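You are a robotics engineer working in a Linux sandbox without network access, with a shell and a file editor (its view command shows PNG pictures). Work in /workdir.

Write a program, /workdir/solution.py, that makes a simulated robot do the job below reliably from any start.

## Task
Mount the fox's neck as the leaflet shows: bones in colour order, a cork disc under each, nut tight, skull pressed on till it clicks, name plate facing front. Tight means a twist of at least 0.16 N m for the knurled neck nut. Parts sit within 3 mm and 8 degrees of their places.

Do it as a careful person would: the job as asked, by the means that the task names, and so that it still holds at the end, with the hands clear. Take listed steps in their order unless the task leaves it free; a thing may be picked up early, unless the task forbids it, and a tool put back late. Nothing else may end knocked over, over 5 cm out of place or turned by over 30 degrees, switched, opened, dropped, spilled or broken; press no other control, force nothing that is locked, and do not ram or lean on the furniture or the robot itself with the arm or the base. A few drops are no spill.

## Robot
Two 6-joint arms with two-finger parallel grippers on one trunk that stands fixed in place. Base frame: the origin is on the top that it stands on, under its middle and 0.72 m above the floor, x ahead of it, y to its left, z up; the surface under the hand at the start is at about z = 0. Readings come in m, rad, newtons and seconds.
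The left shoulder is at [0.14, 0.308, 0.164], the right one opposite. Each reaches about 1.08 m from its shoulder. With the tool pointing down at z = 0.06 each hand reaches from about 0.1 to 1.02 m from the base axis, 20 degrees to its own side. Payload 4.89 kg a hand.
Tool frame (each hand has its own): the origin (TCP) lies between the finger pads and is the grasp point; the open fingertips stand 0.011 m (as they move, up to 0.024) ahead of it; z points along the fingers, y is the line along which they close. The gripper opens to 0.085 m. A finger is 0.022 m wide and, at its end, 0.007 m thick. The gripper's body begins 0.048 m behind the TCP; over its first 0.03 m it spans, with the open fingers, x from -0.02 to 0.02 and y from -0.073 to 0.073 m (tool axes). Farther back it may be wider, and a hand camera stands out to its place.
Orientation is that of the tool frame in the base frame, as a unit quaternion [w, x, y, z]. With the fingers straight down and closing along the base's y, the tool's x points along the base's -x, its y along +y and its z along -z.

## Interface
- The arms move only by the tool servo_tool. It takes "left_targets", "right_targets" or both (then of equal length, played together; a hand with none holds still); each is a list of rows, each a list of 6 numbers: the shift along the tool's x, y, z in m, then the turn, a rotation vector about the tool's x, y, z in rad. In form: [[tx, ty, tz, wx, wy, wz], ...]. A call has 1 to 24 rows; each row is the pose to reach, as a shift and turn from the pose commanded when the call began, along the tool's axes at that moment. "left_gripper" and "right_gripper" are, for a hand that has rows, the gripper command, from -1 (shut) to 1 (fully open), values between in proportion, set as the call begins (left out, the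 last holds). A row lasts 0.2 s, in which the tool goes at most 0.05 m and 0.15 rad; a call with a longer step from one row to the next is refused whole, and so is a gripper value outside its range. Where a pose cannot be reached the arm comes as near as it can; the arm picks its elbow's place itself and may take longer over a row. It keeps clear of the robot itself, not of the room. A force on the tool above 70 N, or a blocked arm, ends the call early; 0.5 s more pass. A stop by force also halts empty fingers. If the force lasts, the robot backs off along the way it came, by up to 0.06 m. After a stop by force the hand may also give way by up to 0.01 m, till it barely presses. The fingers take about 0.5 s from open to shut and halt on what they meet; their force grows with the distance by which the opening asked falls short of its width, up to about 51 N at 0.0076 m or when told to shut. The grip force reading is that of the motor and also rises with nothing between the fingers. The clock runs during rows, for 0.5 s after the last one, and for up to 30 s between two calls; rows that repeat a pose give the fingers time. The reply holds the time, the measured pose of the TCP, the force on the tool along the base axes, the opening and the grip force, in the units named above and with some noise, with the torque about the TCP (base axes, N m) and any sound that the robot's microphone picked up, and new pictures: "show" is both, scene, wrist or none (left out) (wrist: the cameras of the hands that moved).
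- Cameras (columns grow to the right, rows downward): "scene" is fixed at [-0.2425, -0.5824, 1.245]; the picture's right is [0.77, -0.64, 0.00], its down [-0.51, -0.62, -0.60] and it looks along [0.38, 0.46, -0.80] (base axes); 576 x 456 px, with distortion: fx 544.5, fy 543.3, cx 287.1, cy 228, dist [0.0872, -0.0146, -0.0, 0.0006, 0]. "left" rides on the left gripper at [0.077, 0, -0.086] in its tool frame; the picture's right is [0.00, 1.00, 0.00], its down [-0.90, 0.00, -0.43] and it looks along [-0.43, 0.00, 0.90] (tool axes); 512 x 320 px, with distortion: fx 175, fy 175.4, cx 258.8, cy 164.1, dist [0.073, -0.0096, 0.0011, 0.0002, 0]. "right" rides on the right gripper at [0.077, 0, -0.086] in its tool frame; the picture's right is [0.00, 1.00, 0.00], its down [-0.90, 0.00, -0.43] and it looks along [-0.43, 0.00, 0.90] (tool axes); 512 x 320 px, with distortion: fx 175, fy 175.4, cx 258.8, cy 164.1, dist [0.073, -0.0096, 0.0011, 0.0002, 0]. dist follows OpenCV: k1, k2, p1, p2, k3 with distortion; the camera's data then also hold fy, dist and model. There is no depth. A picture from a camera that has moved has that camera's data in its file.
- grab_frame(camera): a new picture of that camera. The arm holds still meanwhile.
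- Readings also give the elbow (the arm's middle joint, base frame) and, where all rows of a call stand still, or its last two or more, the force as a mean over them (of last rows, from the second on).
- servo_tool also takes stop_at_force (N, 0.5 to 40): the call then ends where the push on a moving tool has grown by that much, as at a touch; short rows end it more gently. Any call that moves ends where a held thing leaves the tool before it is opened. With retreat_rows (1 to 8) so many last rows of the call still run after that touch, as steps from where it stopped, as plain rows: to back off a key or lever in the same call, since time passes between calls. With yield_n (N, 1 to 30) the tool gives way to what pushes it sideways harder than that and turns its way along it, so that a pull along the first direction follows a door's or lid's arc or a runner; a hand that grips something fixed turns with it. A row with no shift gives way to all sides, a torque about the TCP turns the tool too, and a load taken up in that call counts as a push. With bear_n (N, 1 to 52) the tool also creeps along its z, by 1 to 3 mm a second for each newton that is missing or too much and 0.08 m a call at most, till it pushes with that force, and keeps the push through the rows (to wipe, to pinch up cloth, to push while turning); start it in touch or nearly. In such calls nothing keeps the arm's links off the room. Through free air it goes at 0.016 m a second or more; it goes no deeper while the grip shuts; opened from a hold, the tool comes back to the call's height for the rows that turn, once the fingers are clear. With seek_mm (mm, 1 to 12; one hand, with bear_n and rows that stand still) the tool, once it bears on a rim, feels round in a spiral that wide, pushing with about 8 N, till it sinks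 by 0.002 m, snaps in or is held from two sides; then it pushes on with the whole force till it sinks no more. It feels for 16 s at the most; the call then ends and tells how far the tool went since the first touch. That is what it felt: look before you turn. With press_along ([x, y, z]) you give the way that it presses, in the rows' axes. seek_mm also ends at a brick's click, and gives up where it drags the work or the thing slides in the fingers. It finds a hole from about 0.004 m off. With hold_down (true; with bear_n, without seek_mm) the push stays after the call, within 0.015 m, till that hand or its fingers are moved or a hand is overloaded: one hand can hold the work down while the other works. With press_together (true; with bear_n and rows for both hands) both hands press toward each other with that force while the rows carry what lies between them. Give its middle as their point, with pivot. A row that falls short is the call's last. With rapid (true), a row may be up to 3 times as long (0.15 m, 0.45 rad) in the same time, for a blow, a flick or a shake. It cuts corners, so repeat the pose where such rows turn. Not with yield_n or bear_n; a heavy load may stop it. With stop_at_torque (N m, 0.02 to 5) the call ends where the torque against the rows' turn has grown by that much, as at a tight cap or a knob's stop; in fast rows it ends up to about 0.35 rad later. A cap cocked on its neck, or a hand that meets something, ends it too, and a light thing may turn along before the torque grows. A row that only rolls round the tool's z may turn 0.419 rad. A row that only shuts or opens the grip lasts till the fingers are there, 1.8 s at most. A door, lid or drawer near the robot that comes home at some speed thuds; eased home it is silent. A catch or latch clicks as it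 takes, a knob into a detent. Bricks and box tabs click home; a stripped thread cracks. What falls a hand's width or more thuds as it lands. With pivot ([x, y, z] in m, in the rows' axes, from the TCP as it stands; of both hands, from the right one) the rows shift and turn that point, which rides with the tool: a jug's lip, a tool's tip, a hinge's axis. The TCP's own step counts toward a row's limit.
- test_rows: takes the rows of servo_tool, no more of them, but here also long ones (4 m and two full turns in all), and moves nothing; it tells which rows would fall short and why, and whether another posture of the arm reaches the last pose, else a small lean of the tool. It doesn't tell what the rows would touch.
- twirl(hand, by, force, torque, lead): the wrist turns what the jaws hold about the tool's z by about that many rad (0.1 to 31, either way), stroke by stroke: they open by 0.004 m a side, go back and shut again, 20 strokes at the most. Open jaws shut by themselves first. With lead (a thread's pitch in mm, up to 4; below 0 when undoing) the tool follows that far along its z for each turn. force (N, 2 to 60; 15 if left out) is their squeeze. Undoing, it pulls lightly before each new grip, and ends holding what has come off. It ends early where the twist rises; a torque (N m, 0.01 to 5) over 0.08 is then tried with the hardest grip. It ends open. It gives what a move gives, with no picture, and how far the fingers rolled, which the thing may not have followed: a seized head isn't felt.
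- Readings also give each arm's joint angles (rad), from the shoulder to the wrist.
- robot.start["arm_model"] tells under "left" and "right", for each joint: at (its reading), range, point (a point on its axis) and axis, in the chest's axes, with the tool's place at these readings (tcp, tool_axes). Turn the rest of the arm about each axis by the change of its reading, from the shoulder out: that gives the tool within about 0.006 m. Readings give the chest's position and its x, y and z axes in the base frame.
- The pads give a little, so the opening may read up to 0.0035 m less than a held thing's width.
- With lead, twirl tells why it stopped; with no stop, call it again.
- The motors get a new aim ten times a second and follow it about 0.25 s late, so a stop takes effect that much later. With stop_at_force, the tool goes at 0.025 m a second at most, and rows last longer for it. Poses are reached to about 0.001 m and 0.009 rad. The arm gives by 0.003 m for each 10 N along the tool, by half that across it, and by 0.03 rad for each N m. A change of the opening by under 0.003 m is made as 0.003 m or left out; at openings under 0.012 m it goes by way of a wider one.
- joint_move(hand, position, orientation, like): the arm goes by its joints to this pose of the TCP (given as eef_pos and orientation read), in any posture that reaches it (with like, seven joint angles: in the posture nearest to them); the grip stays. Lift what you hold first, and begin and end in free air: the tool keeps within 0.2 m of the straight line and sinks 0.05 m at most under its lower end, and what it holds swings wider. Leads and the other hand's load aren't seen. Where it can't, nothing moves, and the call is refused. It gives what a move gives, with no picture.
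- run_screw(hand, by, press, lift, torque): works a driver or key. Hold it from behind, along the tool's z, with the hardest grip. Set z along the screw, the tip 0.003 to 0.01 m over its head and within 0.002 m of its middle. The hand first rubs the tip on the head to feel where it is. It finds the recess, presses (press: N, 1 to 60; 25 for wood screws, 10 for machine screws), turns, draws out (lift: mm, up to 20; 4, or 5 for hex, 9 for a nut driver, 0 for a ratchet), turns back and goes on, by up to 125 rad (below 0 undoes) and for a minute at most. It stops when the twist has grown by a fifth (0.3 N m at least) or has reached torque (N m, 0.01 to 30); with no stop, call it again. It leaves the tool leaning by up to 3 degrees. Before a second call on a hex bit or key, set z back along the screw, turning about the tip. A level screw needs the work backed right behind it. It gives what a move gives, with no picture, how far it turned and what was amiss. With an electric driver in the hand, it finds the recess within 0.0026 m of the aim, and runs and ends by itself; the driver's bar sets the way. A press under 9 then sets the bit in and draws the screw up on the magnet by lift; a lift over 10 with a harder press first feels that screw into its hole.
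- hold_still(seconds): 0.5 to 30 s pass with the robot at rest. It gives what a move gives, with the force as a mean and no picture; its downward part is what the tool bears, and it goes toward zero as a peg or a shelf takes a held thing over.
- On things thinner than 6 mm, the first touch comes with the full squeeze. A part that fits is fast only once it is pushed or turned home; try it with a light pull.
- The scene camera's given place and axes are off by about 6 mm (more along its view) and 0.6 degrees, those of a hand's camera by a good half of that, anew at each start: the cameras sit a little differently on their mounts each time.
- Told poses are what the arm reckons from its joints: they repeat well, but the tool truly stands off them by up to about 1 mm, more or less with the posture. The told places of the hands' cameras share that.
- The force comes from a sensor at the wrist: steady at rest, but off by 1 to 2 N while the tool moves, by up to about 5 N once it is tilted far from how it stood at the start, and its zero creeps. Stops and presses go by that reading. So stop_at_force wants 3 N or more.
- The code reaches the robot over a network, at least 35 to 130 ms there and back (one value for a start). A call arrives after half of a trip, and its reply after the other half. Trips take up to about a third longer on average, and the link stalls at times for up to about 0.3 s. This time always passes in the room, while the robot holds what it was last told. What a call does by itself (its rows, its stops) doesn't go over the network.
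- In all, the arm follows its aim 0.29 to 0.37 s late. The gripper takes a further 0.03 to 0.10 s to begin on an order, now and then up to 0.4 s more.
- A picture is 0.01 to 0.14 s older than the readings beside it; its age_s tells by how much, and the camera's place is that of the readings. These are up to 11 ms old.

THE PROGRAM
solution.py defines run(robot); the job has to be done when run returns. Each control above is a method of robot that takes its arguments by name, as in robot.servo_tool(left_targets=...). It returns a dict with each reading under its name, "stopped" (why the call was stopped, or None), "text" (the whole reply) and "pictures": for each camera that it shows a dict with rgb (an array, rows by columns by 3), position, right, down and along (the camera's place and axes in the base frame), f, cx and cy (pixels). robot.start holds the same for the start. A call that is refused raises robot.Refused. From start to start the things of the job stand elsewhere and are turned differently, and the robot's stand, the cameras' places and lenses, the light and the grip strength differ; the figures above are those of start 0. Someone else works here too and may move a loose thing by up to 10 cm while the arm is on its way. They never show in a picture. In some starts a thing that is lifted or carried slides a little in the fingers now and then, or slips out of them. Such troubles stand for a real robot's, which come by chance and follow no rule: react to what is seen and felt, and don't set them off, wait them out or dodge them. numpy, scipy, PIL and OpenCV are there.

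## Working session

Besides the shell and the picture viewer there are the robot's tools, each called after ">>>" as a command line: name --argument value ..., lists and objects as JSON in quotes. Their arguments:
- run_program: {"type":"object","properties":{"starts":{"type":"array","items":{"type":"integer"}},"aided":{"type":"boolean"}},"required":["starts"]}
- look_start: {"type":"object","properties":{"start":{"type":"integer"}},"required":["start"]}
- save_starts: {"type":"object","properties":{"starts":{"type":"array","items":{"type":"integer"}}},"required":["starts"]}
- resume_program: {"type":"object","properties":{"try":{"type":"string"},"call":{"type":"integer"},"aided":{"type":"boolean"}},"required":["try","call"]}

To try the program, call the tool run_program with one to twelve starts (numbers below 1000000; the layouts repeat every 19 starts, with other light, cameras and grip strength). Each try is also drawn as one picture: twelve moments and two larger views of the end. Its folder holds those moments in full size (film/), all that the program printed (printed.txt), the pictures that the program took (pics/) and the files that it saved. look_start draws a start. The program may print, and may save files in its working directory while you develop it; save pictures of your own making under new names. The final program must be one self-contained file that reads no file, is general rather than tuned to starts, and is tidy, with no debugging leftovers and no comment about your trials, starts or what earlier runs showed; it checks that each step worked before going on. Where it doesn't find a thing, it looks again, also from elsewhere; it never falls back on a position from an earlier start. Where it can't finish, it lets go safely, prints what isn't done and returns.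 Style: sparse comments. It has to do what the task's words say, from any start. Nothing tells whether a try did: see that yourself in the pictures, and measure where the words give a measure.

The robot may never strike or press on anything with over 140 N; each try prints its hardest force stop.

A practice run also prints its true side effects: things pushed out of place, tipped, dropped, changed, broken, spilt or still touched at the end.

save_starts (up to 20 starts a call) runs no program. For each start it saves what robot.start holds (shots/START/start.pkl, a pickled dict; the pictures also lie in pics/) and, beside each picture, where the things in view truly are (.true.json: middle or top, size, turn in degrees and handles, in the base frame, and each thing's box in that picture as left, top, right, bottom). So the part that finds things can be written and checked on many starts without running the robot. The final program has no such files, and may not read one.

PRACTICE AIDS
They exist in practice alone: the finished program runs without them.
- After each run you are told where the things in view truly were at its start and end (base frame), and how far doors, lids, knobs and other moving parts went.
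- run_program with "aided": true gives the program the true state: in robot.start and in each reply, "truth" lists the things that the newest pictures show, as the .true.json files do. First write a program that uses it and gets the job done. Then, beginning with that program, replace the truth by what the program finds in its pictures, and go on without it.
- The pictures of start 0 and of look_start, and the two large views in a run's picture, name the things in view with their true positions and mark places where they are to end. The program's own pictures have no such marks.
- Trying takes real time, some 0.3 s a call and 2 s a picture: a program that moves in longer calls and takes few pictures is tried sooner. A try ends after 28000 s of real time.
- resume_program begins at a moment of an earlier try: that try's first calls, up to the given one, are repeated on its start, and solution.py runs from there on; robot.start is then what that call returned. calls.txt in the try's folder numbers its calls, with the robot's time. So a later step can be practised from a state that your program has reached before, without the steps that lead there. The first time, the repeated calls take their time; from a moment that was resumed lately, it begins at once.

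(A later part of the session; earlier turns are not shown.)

```bash
cd /workdir && grep -h settle runs/01[12]*/printed.txt | cut -c1-220 | head -12; diff lib2.py lib3.py | cut -c1-200 | head -40; sed -n 1,400p runs/010_start0/printed.txt | cut -c1-210 | head -70
```

```text
   settle [[0.2, -0.2, 0.9]]
   settle [[-0.1, 0.5, 1.0], [0.7, -0.4, -0.5], [0.1, 0.5, 0.4], [0.1, 0.5, 0.4], [-0.3, -0.9, -1.0]]
   settle [[0.5, 0.0, 0.4], [0.2, -0.4, -0.1], [-0.2, 0.3, 0.4], [0.1, -0.8, 0.0], [-0.4, 0.0, -0.1]]
   settle [[0.5, 0.4, 0.4], [-0.5, -0.3, 0.1], [0.3, 0.4, 0.4], [-0.5, -0.4, -0.9], [0.4, 0.4, -0.1], [-0.4, -0.7, 0.0], [0.5, 0.4, 0.2], [0.5, 0.4, 0.1]]
   settle [[-0.6, -0.1, 0.1], [1.0, -0.3, 0.4], [-0.1, 0.5, -0.2], [-0.6, -0.4, -0.3], [0.4, 0.4, 0.5]]
   settle [[0.2, 1.0, 0.2], [0.5, -0.6, -0.2], [-0.5, -0.2, -0.1], [0.0, 0.7, 0.9], [-0.6, -0.1, -0.2], [0.5, -0.6, -0.3], [-0.2, 0.8, -0.2], [0.5, -0.5, 0.5]]
   settle [[0.3, -0.2, -1.7], [0.6, 0.1, 0.4], [-1.0, -0.8, 0.0], [0.5, -0.2, -0.4], [-0.4, 0.5, 0.4]]
   settle [[0.5, 0.1, 0.1], [-0.5, -0.3, 0.0], [0.4, 0.3, -0.1], [0.5, 0.4, -0.2], [-0.3, -0.2, -0.2]]
   settle [[-0.9, 0.2, 0.4], [0.9, 0.2, 0.2], [0.0, -0.6, -0.8], [-0.5, 0.6, 0.2], [-0.2, -0.4, 0.5]]
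   settle [[0.0, 0.0, -0.2]]
   settle [[0.6, -0.7, -1.2], [-0.2, -0.1, 0.8]]
   settle [[0.7, 0.4, 0.2], [-0.5, 0.2, 0.4], [0.6, -0.7, -0.7], [-0.7, 0.1, 0.4], [0.4, 0.3, 0.3], [-0.1, 0.2, -0.4]]
3,11c3,6
< 
< def quat_R(q):
<     return Rot.from_quat([q[1], q[2], q[3], q[0]]).as_matrix()
< DOWN = np.diag([-1., 1., -1.])
< def rz(a): return Rot.from_rotvec([0, 0, a]).as_matrix()
< def ry(a): return Rot.from_rotvec([0, a, 0]).as_matrix()
< def rx(a): return Rot.from_rotvec([a, 0, 0]).as_matrix()
< def down(yaw=0., pitch=0.): return rz(yaw) @ ry(pitch) @ DOWN
< np.set_printoptions(precision=4, suppress=True, linewidth=150)
---
> np.set_printoptions(precision=4, suppress=True, linewidth=170)
> def quat_R(q): return Rot.from_quat([q[1], q[2], q[3], q[0]]).as_matrix()
> def rot(v): return Rot.from_rotvec(v).as_matrix()
> def frame(yaw, tilt): return rot([0, 0, yaw]) @ rot([0, tilt, 0]) @ np.diag([-1., 1., -1.])
13a9,12
> def corner(w): return np.array([-0.0065, 0, tip(w) - 0.0045])
> CAM = np.array([0.0763, 0.0004, -0.086]); Z3 = np.zeros(3); UP = np.array([0, 0, 1.])
> def place(point, yaw, tilt, g=Z3): return np.r_[np.array(point) - frame(yaw, tilt) @ g, yaw, tilt]
> class W: last = None; truth = {}
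16,17c15,16
<         s.r = robot; s.h = h; s.last = robot.start
<         s.cp, s.cR = s.pose(); s.yaw = 0.; s.tilt = 0.; s.g = np.zeros(3)
---
>         s.r = robot; s.h = h; W.last = W.last or robot.start; s.yaw = 0.; s.g = Z3
>     def read(s, k): return np.array(W.last[s.h + '_' + k])
19,21c18,21
<         return np.array(s.last[s.h + '_eef_pos']), quat_R(s.last[s.h + '_orientation'])
<     def at(s):
<         p, R = s.pose(); return p + R @ s.g
---
>         R = quat_R(s.read('orientation')); yaw = np.arctan2(-R[0, 1], R[1, 1])
>         s.yaw += (yaw - s.yaw + np.pi) % (2 * np.pi) - np.pi
>         return np.r_[s.read('eef_pos'), s.yaw, np.arctan2(R[2, 0], -R[2, 2])]
>     def at(s): return s.read('eef_pos') + quat_R(s.read('orientation')) @ s.g
23,25c23,25
<         o = s.last; h = s.h; p, R = s.pose()
<         extra = [l[:400] for l in o['text'].split('\n') if not l.startswith(('left', 'right', 'chest', 'time_s'))]
<         print('%6.1f' % o['time_s'], h[0], tag, s.at(), 'e', np.round((p - s.cp) * 1000, 1), np.round(Rot.from_matrix(R @ s.cR.T).as_rotvec() * 1000), 'F', o[h + '_contact_force'], 'T', o[h + '_wris
---
  11.7 still cmd [0. 0. 0.] meas [-0.1  0.   0. ] err [-0.1  0.   0. ] [ 1.047  0.634  0.     0.883  0.719  1.962 -0.356]
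  12.7 still cmd [0. 0. 0.] meas [-0.1  0.   0. ] err [-0.1  0.   0. ] [ 1.047  0.634  0.     0.883  0.719  1.962 -0.356]
  13.8 still cmd [0. 0. 0.] meas [-0.1  0.   0. ] err [-0.1  0.   0. ] [ 1.047  0.634  0.     0.883  0.719  1.962 -0.356]
  14.8 still cmd [0. 0. 0.] meas [-0.1  0.   0. ] err [-0.1  0.   0. ] [ 1.047  0.634  0.     0.883  0.719  1.962 -0.356]
  15.9 small cmd [0.4 0.  0. ] meas [-0.1  0.   0. ] err [-0.5  0.   0. ] [ 1.047  0.634  0.     0.883  0.719  1.962 -0.356]
  16.9 small cmd [0.8 0.  0. ] meas [1.4 0.  0. ] err [0.6 0.  0. ] [ 1.045  0.635  0.     0.88   0.719  1.963 -0.358]
  17.9 small cmd [1.2 0.  0. ] meas [1.4 0.  0. ] err [0.2 0.  0. ] [ 1.045  0.635  0.     0.88   0.719  1.963 -0.358]
  19.0 small cmd [1.6 0.  0. ] meas [1.4 0.  0. ] err [-0.2  0.   0. ] [ 1.045  0.635  0.     0.88   0.719  1.963 -0.358]
  20.1 small cmd [2. 0. 0.] meas [ 2.7  0.2 -0.1] err [ 0.7  0.2 -0.1] [ 1.044  0.637  0.     0.876  0.717  1.963 -0.358]
  21.1 small cmd [2.4 0.  0. ] meas [ 2.6  0.2 -0.1] err [ 0.2  0.2 -0.1] [ 1.044  0.637  0.     0.878  0.717  1.963 -0.358]
  22.1 small cmd [2.8 0.  0. ] meas [ 2.7  0.2 -0.1] err [-0.1  0.2 -0.1] [ 1.044  0.637  0.     0.878  0.717  1.963 -0.358]
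  23.2 small cmd [2.4 0.  0. ] meas [ 2.7  0.2 -0.1] err [ 0.3  0.2 -0.1] [ 1.044  0.637  0.     0.878  0.717  1.963 -0.358]
  24.2 small cmd [2. 0. 0.] meas [ 2.6  0.2 -0.1] err [ 0.6  0.2 -0.1] [ 1.044  0.637  0.     0.878  0.717  1.963 -0.358]
  25.3 small cmd [1.6 0.  0. ] meas [ 1.4 -0.1 -0.1] err [-0.2 -0.1 -0.1] [ 1.045  0.635  0.     0.88   0.719  1.963 -0.358]
  26.4 small cmd [1.2 0.  0. ] meas [ 1.5 -0.1 -0.1] err [ 0.3 -0.1 -0.1] [ 1.045  0.635  0.     0.88   0.719  1.963 -0.358]
  27.4 small cmd [0.8 0.  0. ] meas [ 1.5 -0.1 -0.1] err [ 0.7 -0.1 -0.1] [ 1.045  0.635  0.     0.88   0.719  1.963 -0.358]
  28.4 small cmd [0.4 0.  0. ] meas [ 0.1 -0.1 -0.3] err [-0.3 -0.1 -0.3] [ 1.047  0.634  0.     0.883  0.719  1.962 -0.356]
  29.5 small cmd [0. 0. 0.] meas [ 0.2 -0.1 -0.3] err [ 0.2 -0.1 -0.3] [ 1.047  0.634  0.     0.883  0.719  1.962 -0.356]
  30.6 small cmd [0.  0.4 0. ] meas [ 0.2 -0.1 -0.3] err [ 0.2 -0.5 -0.3] [ 1.047  0.634  0.     0.883  0.719  1.962 -0.356]
  31.6 small cmd [0.  0.8 0. ] meas [ 0.7  0.5 -0.4] err [ 0.7 -0.3 -0.4] [ 1.047  0.637  0.     0.878  0.717  1.962 -0.356]
  32.7 small cmd [0.  1.2 0. ] meas [ 0.   1.3 -0.4] err [-0.   0.1 -0.4] [ 1.049  0.637  0.     0.876  0.716  1.962 -0.354]
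  33.7 small cmd [0.  1.6 0. ] meas [ 0.1  1.3 -0.4] err [ 0.1 -0.3 -0.4] [ 1.049  0.637  0.     0.876  0.716  1.962 -0.354]
  34.8 small cmd [0. 2. 0.] meas [ 0.5  2.1 -0.4] err [ 0.5  0.1 -0.4] [ 1.049  0.641  0.     0.871  0.714  1.962 -0.356]
  35.8 small cmd [0.  2.4 0. ] meas [-0.2  2.5 -0.3] err [-0.2  0.1 -0.3] [ 1.049  0.642  0.     0.869  0.714  1.96  -0.354]
  36.9 small cmd [0.  2.8 0. ] meas [-0.2  2.5 -0.3] err [-0.2 -0.3 -0.3] [ 1.049  0.642  0.     0.869  0.714  1.96  -0.354]
  37.9 small cmd [0.  2.4 0. ] meas [-0.2  2.5 -0.3] err [-0.2  0.1 -0.3] [ 1.049  0.642  0.     0.869  0.714  1.96  -0.354]
  39.0 small cmd [0. 2. 0.] meas [ 0.6  1.9 -0.2] err [ 0.6 -0.1 -0.2] [ 1.049  0.641  0.     0.871  0.716  1.962 -0.356]
  40.0 small cmd [0.  1.6 0. ] meas [ 0.6  2.  -0.2] err [ 0.6  0.4 -0.2] [ 1.049  0.641  0.     0.871  0.716  1.962 -0.356]
  41.1 small cmd [0.  1.2 0. ] meas [ 0.2  1.3 -0.5] err [ 0.2  0.1 -0.5] [ 1.049  0.637  0.     0.876  0.717  1.962 -0.354]
  42.1 small cmd [0.  0.8 0. ] meas [ 0.2  1.3 -0.6] err [ 0.2  0.5 -0.6] [ 1.049  0.637  0.     0.876  0.717  1.962 -0.354]
  43.2 small cmd [0.  0.4 0. ] meas [ 1.   0.7 -0.6] err [ 1.   0.3 -0.6] [ 1.047  0.637  0.     0.878  0.717  1.962 -0.356]
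  44.2 small cmd [0. 0. 0.] meas [ 0.2 -0.2 -0.6] err [ 0.2 -0.2 -0.6] [ 1.047  0.634  0.     0.883  0.719  1.962 -0.356]
  45.3 up cmd [ 0.  0. 10.] meas [0.2 0.  9.7] err [ 0.2 -0.  -0.3] [ 1.047  0.635  0.     0.853  0.693  1.962 -0.356]
  46.3 down cmd [0. 0. 0.] meas [0.1 0.  0.3] err [ 0.1 -0.   0.3] [ 1.047  0.634  0.     0.881  0.717  1.962 -0.356]
  47.4 up cmd [ 0.  0. 10.] meas [0.4 0.1 9.5] err [ 0.4  0.1 -0.5] [ 1.047  0.635  0.     0.853  0.693  1.962 -0.356]
  48.4 down cmd [0. 0. 0.] meas [ 0.2 -0.1  0. ] err [ 0.2 -0.1  0. ] [ 1.047  0.634  0.     0.881  0.717  1.962 -0.356]
  49.5 up cmd [ 0.  0. 10.] meas [0.2 0.1 9.9] err [ 0.2  0.1 -0.1] [ 1.047  0.635  0.     0.853  0.691  1.962 -0.356]
  50.5 down cmd [0. 0. 0.] meas [ 0.2 -0.1 -0.1] err [ 0.2 -0.1 -0.1] [ 1.047  0.634  0.     0.881  0.719  1.962 -0.356]
  52.4 loop cmd [0. 0. 0.] meas [0.2 0.1 0.3] err [0.2 0.1 0.3] [ 1.047  0.635  0.     0.88   0.717  1.962 -0.356]
  54.2 loop cmd [0. 0. 0.] meas [ 0.2  0.3 -0.3] err [ 0.2  0.3 -0.3] [ 1.047  0.635  0.     0.88   0.717  1.962 -0.356]
  56.1 loop cmd [0. 0. 0.] meas [ 0.3  0.4 -0.1] err [ 0.3  0.4 -0.1] [ 1.047  0.635  0.     0.88   0.717  1.962 -0.356]
  57.9 loop cmd [0. 0. 0.] meas [ 0.3  0.3 -0.1] err [ 0.3  0.3 -0.1] [ 1.047  0.635  0.     0.88   0.717  1.962 -0.356]
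  59.8 loopx cmd [0.3 0.  0. ] meas [ 1.1 -0.3 -0.1] err [ 0.8 -0.3 -0.1] [ 1.045  0.635  0.     0.88   0.719  1.963 -0.356]
  61.6 loopx cmd [0.6 0.  0. ] meas [ 1.1 -0.3 -0.1] err [ 0.5 -0.3 -0.1] [ 1.045  0.635  0.     0.881  0.719  1.963 -0.356]
  63.5 loopx cmd [0.9 0.  0. ] meas [ 1.2 -0.2 -0.1] err [ 0.3 -0.2 -0.1] [ 1.045  0.635  0.     0.88   0.717  1.963 -0.356]
  65.3 loopx cmd [1.2 0.  0. ] meas [ 1.1 -0.4 -0.3] err [-0.1 -0.4 -0.3] [ 1.045  0.634  0.     0.881  0.719  1.963 -0.356]
  67.2 loopx cmd [1.5 0.  0. ] meas [ 2.  -0.3  0.1] err [ 0.5 -0.3  0.1] [ 1.045  0.635  0.     0.88   0.719  1.963 -0.358]
  69.0 loopx cmd [1.8 0.  0. ] meas [ 2.  -0.4 -0.1] err [ 0.2 -0.4 -0.1] [ 1.045  0.635  0.     0.881  0.719  1.963 -0.358]
  70.9 loopy cmd [1.8 0.3 0. ] meas [2.  0.  0.1] err [ 0.2 -0.3  0.1] [ 1.045  0.635  0.     0.878  0.717  1.963 -0.358]
  72.7 loopy cmd [1.8 0.6 0. ] meas [ 2.3  0.4 -0.6] err [ 0.5 -0.2 -0.6] [ 1.045  0.637  0.     0.876  0.717  1.963 -0.358]
  74.6 loopy cmd [1.8 0.9 0. ] meas [ 1.9  0.7 -0.6] err [ 0.1 -0.2 -0.6] [ 1.045  0.639  0.     0.876  0.717  1.963 -0.358]
  76.4 loopy cmd [1.8 1.2 0. ] meas [ 2.   1.2 -0.4] err [ 0.2  0.  -0.4] [ 1.045  0.639  0.     0.873  0.716  1.963 -0.356]
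  78.3 loopy cmd [1.8 1.5 0. ] meas [ 2.2  1.4 -0.5] err [ 0.4 -0.1 -0.5] [ 1.045  0.641  0.     0.873  0.716  1.963 -0.356]
  80.2 loopy cmd [1.8 1.8 0. ] meas [ 2.2  1.8 -0.2] err [ 0.4  0.  -0.2] [ 1.047  0.641  0.     0.871  0.714  1.963 -0.356]
hold [ 2.2  1.8 -0.2]
hold [ 2.2  1.8 -0.2]
hold [ 2.2  1.8 -0.2]
  89.0 slow cmd [ 1.8  1.8 -6. ] meas [ 2.3  1.7 -6.1] err [ 0.5 -0.1 -0.1] [ 1.047  0.641  0.     0.887  0.73   1.963 -0.356]
  90.3 slow cmd [  1.8   1.8 -12. ] meas [  2.    1.7 -12.5] err [ 0.2 -0.1 -0.5] [ 1.047  0.639  0.     0.904  0.747  1.963 -0.356]
  91.5 slow cmd [  1.8   1.8 -18. ] meas [  2.3   1.9 -19. ] err [ 0.5  0.1 -1. ] [ 1.047  0.639  0.     0.922  0.763  1.963 -0.356]
  92.8 slow cmd [  1.8   1.8 -24. ] meas [  2.2   1.7 -24.6] err [ 0.4 -0.1 -0.6] [ 1.047  0.639  0.     0.935  0.777  1.963 -0.356]
  94.0 slow cmd [  1.8   1.8 -30. ] meas [  2.1   1.8 -30.8] err [ 0.3  0.  -0.8] [ 1.047  0.639  0.     0.951  0.794  1.963 -0.356]
  95.3 slow cmd [  1.8   1.8 -36. ] meas [  2.    1.6 -37. ] err [ 0.2 -0.2 -1. ] [ 1.047  0.641  0.     0.967  0.808  1.963 -0.356]
  96.5 slow cmd [  1.8   1.8 -42. ] meas [  2.3   1.5 -43. ] err [ 0.5 -0.3 -1. ] [ 1.047  0.641  0.     0.981  0.824  1.963 -0.356]
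  97.8 slow cmd [  1.8   1.8 -48. ] meas [  2.3   1.8 -48.7] err [ 0.5  0.  -0.7] [ 1.047  0.642  0.     0.993  0.838  1.963 -0.356]
```

```bash
cd /workdir && cut -c1-200 runs/009_start0/printed.txt | head -90; ls runs/009_start0 | head -30 | tr '\n' ' '
```

```text
  11.2 l at [0.3637 0.3944 0.0164] [0.5982 0.8707] F [1.4 1.2 1.2] w 0.0565 0.0
  12.7 l grip 0.0340 [0.3637 0.3943 0.0165] [0.5982 0.8707] F [1.6 1.2 1.5] w 0.0399 29.9
   settle [[0.1, 0.4, -0.2], [0.1, 0.5, -0.2], [-0.5, -0.5, -0.4], [0.7, -0.3, 0.5], [0.2, 0.4, -0.6]]
   truth wooden collar [0.299, 0.08, 0.257] -35.0 0 [0.247, 0.266]
  25.4 l tip [0.3002 0.0806 0.24  ] [0.9954 0.8632] F [1.3 1.3 0.5] w 0.0399 29.4
  27.4 l taper [0.3003 0.08   0.2107] [1.0028 0.8731] F [2.5 3.4 2.1] w 0.0399 29.7
  36.1 l seat [0.2997 0.0798 0.0416] [0.9942 0.87  ] F [1.2 1.2 0.8] w 0.0397 29.1
   truth wooden collar [0.299, 0.08, 0.043] -37.0 0 [0.034, 0.053]
  37.6 l grip 0.0520 [0.2997 0.0799 0.0416] [0.9942 0.87  ] F [1.5 1.5 1. ] w 0.0517 0.0
  39.5 l out [0.3238 0.1184 0.0801] [0.9942 0.87  ] F [1.6 1.2 0. ] w 0.0517 0.1
   settle [[0.4, 0.1, 0.0], [-0.2, -0.6, 0.1], [0.1, -0.1, 0.0]]
  56.1 l at [0.1917 0.1219 0.0535] [-1.5708 -0.0042] F [-0.2  0.1  0.3] w 0.0296 0.1
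  57.8 l grip 0.0000 [0.1917 0.1219 0.0536] [-1.5708 -0.0042] F [-0.1  0.1  0.5] w 0.0048 47.9
  59.9 l up [0.1928 0.1226 0.0954] [-1.5708  0.    ] F [-0.2  0.  -0.4] w 0.0048 47.8
   settle [[-0.4, 0.5, -0.2], [-0.3, -0.7, -0.4], [0.4, 0.0, 0.7], [-0.6, 0.5, -0.3], [0.3, -0.2, 0.6]]
  67.3 l STOP in [0.2506 0.1216 0.0726] [-1.5708  0.0028] F [0.  0.1 0.6] w 0.0048 47.9 stopped in row 6 (left hand): the force on the tool changed by as much as was asked; the commanded pose now lies
  68.8 l grip 0.0200 [0.2506 0.1216 0.0726] [-1.5708  0.0028] F [0.2 0.1 0.6] w 0.0199 0.0
  82.3 l disc [0.3406 0.2752 0.0199] [0.3018 0.8637] F [2.2 1.5 0.8] w 0.038 0.1
  83.8 l grip 0.0180 [0.3406 0.2752 0.0199] [0.3018 0.8637] F [2.4 1.3 1.1] w 0.0221 19.8
   settle [[0.4, 0.3, -0.3], [-0.1, -0.4, 0.7], [0.7, 0.6, -0.7], [-0.3, -0.2, 0.4], [-0.2, -0.1, 0.4]]
  97.1 l tip [0.2997 0.0795 0.2334] [1.0016 0.8699] F [1.7 0.7 1.3] w 0.0221 19.6
  99.1 l taper [0.3005 0.0799 0.205 ] [1.0014 0.8672] F [1.4 1.3 1.1] w 0.0221 19.3
 107.0 l seat [0.3001 0.0801 0.0575] [0.9998 0.8676] F [2.1 0.5 1.9] w 0.0221 19.2
 108.5 l grip 0.0360 [0.2999 0.0802 0.0574] [1.0023 0.8708] F [1.8 1.  0.9] w 0.0363 0.0
 110.4 l out [0.3244 0.1185 0.096 ] [1.0007 0.8663] F [ 0.9  0.5 -0.2] w 0.0363 0.1
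   truth purple neck bone [0.367, -0.401, 0.018] -90.0 0 [0.009, 0.026]
   settle [[0.1, 0.0, 0.5]]
 122.1 r bone [ 0.3673 -0.3784  0.0175] [1.5719 0.8735] F [-0.1 -0.1 -0.7] w 0.0521 0.0
 123.7 r grip 0.0180 [ 0.3673 -0.3783  0.0175] [1.5719 0.8735] F [-0.2  0.  -0.4] w 0.038 51.1
   truth purple neck bone [0.366, -0.401, 0.058] -90.0 0 [0.049, 0.067]
   truth purple neck bone [0.366, -0.401, 0.058] -90.0 0 [0.049, 0.067]
   settle [[0.6, 0.2, 0.2], [-0.0, -0.7, 0.2], [-0.3, 0.5, -0.7], [0.3, -0.6, 0.8], [-0.1, 0.5, -0.5]]
   truth purple neck bone [0.3, 0.058, 0.256] -91.0 0 [0.247, 0.265]
 155.2 r tip [0.2998 0.08   0.2406] [1.5733 0.8698] F [-0.6  0.7  0. ] w 0.038 50.5 hardest press of base, trunk or arm so far: 51 N
 157.2 r taper [0.2997 0.0797 0.2115] [1.5733 0.8698] F [-0.6 -0.4  1.3] w 0.038 49.9 hardest press of base, trunk or arm so far: 51 N
 165.1 r seat [0.3005 0.0799 0.064 ] [1.574  0.8716] F [-1.1  0.7  0.3] w 0.038 51.0 hardest press of base, trunk or arm so far: 51 N
   truth purple neck bone [0.301, 0.057, 0.064] -90.0 0 [0.056, 0.073]
 166.6 r grip 0.0500 [0.3005 0.0799 0.064 ] [1.574  0.8716] F [-1.2  0.3  0.2] w 0.0496 0.1 hardest press of base, trunk or arm so far: 51 N
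 168.5 r out [0.3003 0.1253 0.1029] [1.574  0.8716] F [-0.7 -0.4  0.4] w 0.0496 0.1 hardest press of base, trunk or arm so far: 51 N
 180.1 l disc [0.3401 0.3342 0.0204] [0.2983 0.8683] F [1.9 1.8 1.1] w 0.0393 0.1 hardest press of base, trunk or arm so far: 51 N
 181.6 l grip 0.0180 [0.3402 0.3342 0.0204] [0.3009 0.8685] F [2.1 1.8 1.6] w 0.0221 19.7 hardest press of base, trunk or arm so far: 51 N
   settle [[0.5, 0.5, 0.0], [0.4, 0.5, -0.1], [-0.5, -0.4, -0.1], [-0.4, -0.4, -0.0], [0.2, 0.6, -0.2]]
 195.4 l tip [0.3007 0.08   0.2344] [1.0001 0.8761] F [1.7 1.  1.4] w 0.0221 19.5 hardest press of base, trunk or arm so far: 51 N
 197.4 l taper [0.2995 0.0797 0.2044] [0.9995 0.867 ] F [1.1 1.6 1.2] w 0.0221 19.7 hardest press of base, trunk or arm so far: 51 N
 202.5 l STOP seat [0.3003 0.0794 0.1061] [1.0024 0.8686] F [1.4 1.5 2.9] w 0.0221 19.6 hardest press of base, trunk or arm so far: 51 N stopped in row 23 (left hand): the force on the tool changed by
 204.0 l grip 0.0360 [0.3004 0.0796 0.1061] [1.0024 0.8686] F [1.9 1.4 0.8] w 0.0363 0.0 hardest press of base, trunk or arm so far: 51 N
 205.9 l out [0.3254 0.1185 0.1449] [1.0014 0.8672] F [1.4 0.9 0.1] w 0.0363 0.1 hardest press of base, trunk or arm so far: 51 N
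   truth blue neck bone [0.291, -0.308, 0.018] -90.0 0 [0.009, 0.026]
   settle [[0.0, 0.3, -0.4], [-0.1, 0.2, 0.4]]
 218.5 r bone [ 0.2909 -0.2897  0.018 ] [1.5694 0.8729] F [-0.7  0.   0.7] w 0.0565 0.0 hardest press of base, trunk or arm so far: 51 N
 220.2 r grip 0.0390 [ 0.2909 -0.2897  0.018 ] [1.5694 0.8729] F [-0.7  0.1  0.5] w 0.042 18.8 hardest press of base, trunk or arm so far: 51 N
   truth blue neck bone [0.291, -0.309, 0.057] -90.0 0 [0.048, 0.065]
   truth blue neck bone [0.291, -0.309, 0.057] -90.0 0 [0.048, 0.065]
   settle [[0.2, 0.3, 0.4], [-0.2, -0.5, -0.4], [0.3, 0.1, 0.0], [0.4, -0.0, 0.1], [-1.2, -0.0, 0.1]]
   truth blue neck bone [0.299, 0.061, 0.256] -90.0 0 [0.248, 0.265]
 251.2 r tip [0.3009 0.0796 0.2404] [1.57   0.8716] F [-0.5 -0.1  0.9] w 0.042 18.7 hardest press of base, trunk or arm so far: 51 N
 253.3 r taper [0.2992 0.0805 0.2111] [1.5702 0.8653] F [-0.4  0.4  0.1] w 0.042 19.0 hardest press of base, trunk or arm so far: 51 N
 257.4 r STOP seat [0.2994 0.081  0.136 ] [1.5726 0.8653] F [-5.   1.7 -2.3] w 0.042 19.0 hardest press of base, trunk or arm so far: 51 N stopped in row 18 (right hand): the force on the tool changed
   truth blue neck bone [0.299, 0.062, 0.136] -90.0 0 [0.127, 0.144]
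 259.3 r grip 0.0540 [0.2973 0.0806 0.1361] [1.5706 0.8666] F [-7.7 -2.1  1.4] w 0.0536 0.1 hardest press of base, trunk or arm so far: 51 N
 261.1 r out [0.3002 0.1255 0.1758] [1.5697 0.8672] F [-0.7 -0.8 -0.7] w 0.054 0.0 hardest press of base, trunk or arm so far: 51 N
 272.4 l disc [0.28   0.2753 0.0201] [0.2992 0.8668] F [2.1 1.6 1.5] w 0.0393 0.0 hardest press of base, trunk or arm so far: 51 N
 273.8 l grip 0.0180 [0.2799 0.2753 0.0201] [0.308  0.8764] F [2.3 1.9 1.2] w 0.0225 19.6 hardest press of base, trunk or arm so far: 51 N
   settle [[-0.5, -0.5, 0.1], [0.1, 0.1, 0.0]]
 284.0 l tip [0.3    0.0801 0.2344] [1.0042 0.8739] F [1.5 1.5 1.2] w 0.0225 19.3 hardest press of base, trunk or arm so far: 51 N
 285.6 l STOP taper [0.3004 0.0799 0.2178] [1.005  0.8748] F [1.1 2.  1.8] w 0.0221 19.5 hardest press of base, trunk or arm so far: 51 N stopped in row 5 (left hand): the force on the tool changed by
 286.7 l STOP seat [0.3008 0.0806 0.2169] [1.0037 0.8686] F [1.8 1.2 1. ] w 0.0221 19.3 hardest press of base, trunk or arm so far: 51 N stopped in row 3 (left hand): the force on the tool changed by 
 288.2 l grip 0.0360 [0.3007 0.0812 0.2186] [1.0086 0.8654] F [-1.4  5.4  6.4] w 0.0359 0.0 heard: thud hardest press of base, trunk or arm so far: 51 N
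 290.1 l out [0.3259 0.1181 0.2553] [1.0004 0.8697] F [1.4 0.6 0.4] w 0.0363 0.0 hardest press of base, trunk or arm so far: 51 N
   truth teal neck bone [0.443, -0.305, 0.018] -90.0 0 [0.009, 0.026]
   settle [[-0.4, -0.7, 0.0], [0.2, 0.0, -0.1]]
 301.7 r bone [ 0.4433 -0.2899  0.0182] [1.5708 0.8703] F [-0.3  0.   0. ] w 0.058 0.1 hardest press of base, trunk or arm so far: 51 N
 303.2 r grip 0.0240 [ 0.4433 -0.2899  0.0183] [1.5708 0.8703] F [-0.3  0.2  0.7] w 0.0441 50.8 hardest press of base, trunk or arm so far: 51 N
   truth teal neck bone [0.443, -0.306, 0.057] -90.0 0 [0.048, 0.065]
   settle [[0.2, -0.5, 0.8], [0.1, -0.7, -0.1], [-0.2, 0.7, -0.4], [-0.1, 0.8, -0.4], [0.1, -0.6, 0.7]]
   truth teal neck bone [0.3, 0.064, 0.256] -90.0 0 [0.248, 0.265]
 318.7 r tip [0.3    0.0803 0.2404] [1.5727 0.8685] F [-1.1  0.4  1.2] w 0.0441 50.6 hardest press of base, trunk or arm so far: 51 N
 320.7 r taper [0.3003 0.08   0.2117] [1.5727 0.8685] F [-1.5  0.8  0.4] w 0.0441 51.1 hardest press of base, trunk or arm so far: 51 N
 325.2 r STOP seat [0.2971 0.0794 0.1281] [1.5728 0.8748] F [-5.5  0.  -1.1] w 0.0441 51.2 hardest press of base, trunk or arm so far: 51 N stopped in row 20 (right hand): the force on the tool change
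   truth teal neck bone [0.297, 0.064, 0.127] -90.0 0 [0.119, 0.136]
 327.1 r grip 0.0560 [0.2949 0.0789 0.1277] [1.5703 0.8748] F [-7.7 -1.5  0.1] w 0.0561 0.1 hardest press of base, trunk or arm so far: 51 N
 329.0 r out [0.2996 0.1251 0.1673] [1.5676 0.8748] F [-0.9  0.4 -0.2] w 0.0567 0.1 hardest press of base, trunk or arm so far: 51 N
 340.0 l disc [0.2802 0.3348 0.0197] [0.2981 0.8701] F [2.4 2.  1.2] w 0.0363 0.1 hardest press of base, trunk or arm so far: 51 N
 341.5 l grip 0.0180 [0.2804 0.3347 0.0196] [0.2999 0.8677] F [2.5 2.  0.9] w 0.0216 19.1 hardest press of base, trunk or arm so far: 51 N
   settle [[0.3, 0.1, 0.3], [0.1, 0.0, -0.7]]
 352.0 l tip [0.3003 0.0798 0.2344] [0.9947 0.8663] F [2.1 1.3 1.3] w 0.0216 19.4 hardest press of base, trunk or arm so far: 51 N
 354.1 l taper [0.2997 0.0802 0.2053] [1.0017 0.8677] F [1.8 1.5 1. ] w 0.0216 18.9 hardest press of base, trunk or arm so far: 51 N
 355.2 l STOP seat [0.3001 0.0811 0.2027] [1.0083 0.8687] F [3.2 4.3 0.7] w 0.0216 19.1 hardest press of base, trunk or arm so far: 51 N stopped in row 3 (left hand): the force on the tool changed by 
 356.7 l grip 0.0360 [0.2996 0.0808 0.2028] [1.0033 0.8713] F [2.1 1.3 0.3] w 0.0359 0.1 heard: thud hardest press of base, trunk or arm so far: 51 N
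 358.6 l out [0.3242 0.1189 0.2415] [1.0017 0.8717] F [1.5 0.9 0.5] w 0.0359 0.0 hardest press of base, trunk or arm so far: 51 N
blue_above.pkl blue_grip.pkl blue_over.pkl blue_pre.pkl blue_seat.pkl blue_up.pkl blue_up2.pkl calls.txt collar_over.pkl collar_seat.pkl disc0_over.pkl disc0_seat.pkl disc1_over.pkl disc1_seat.pkl disc2_over.pkl disc2_seat.pkl disc3_over.pkl disc3_seat.pkl disc4_over.pkl disc4_seat.pkl disc5_over.pkl disc5_seat.pkl disc6_over.pkl disc6_seat.pkl disc7_over.pkl disc7_seat.pkl film film.png green_above.pkl green_grip.pkl 
```

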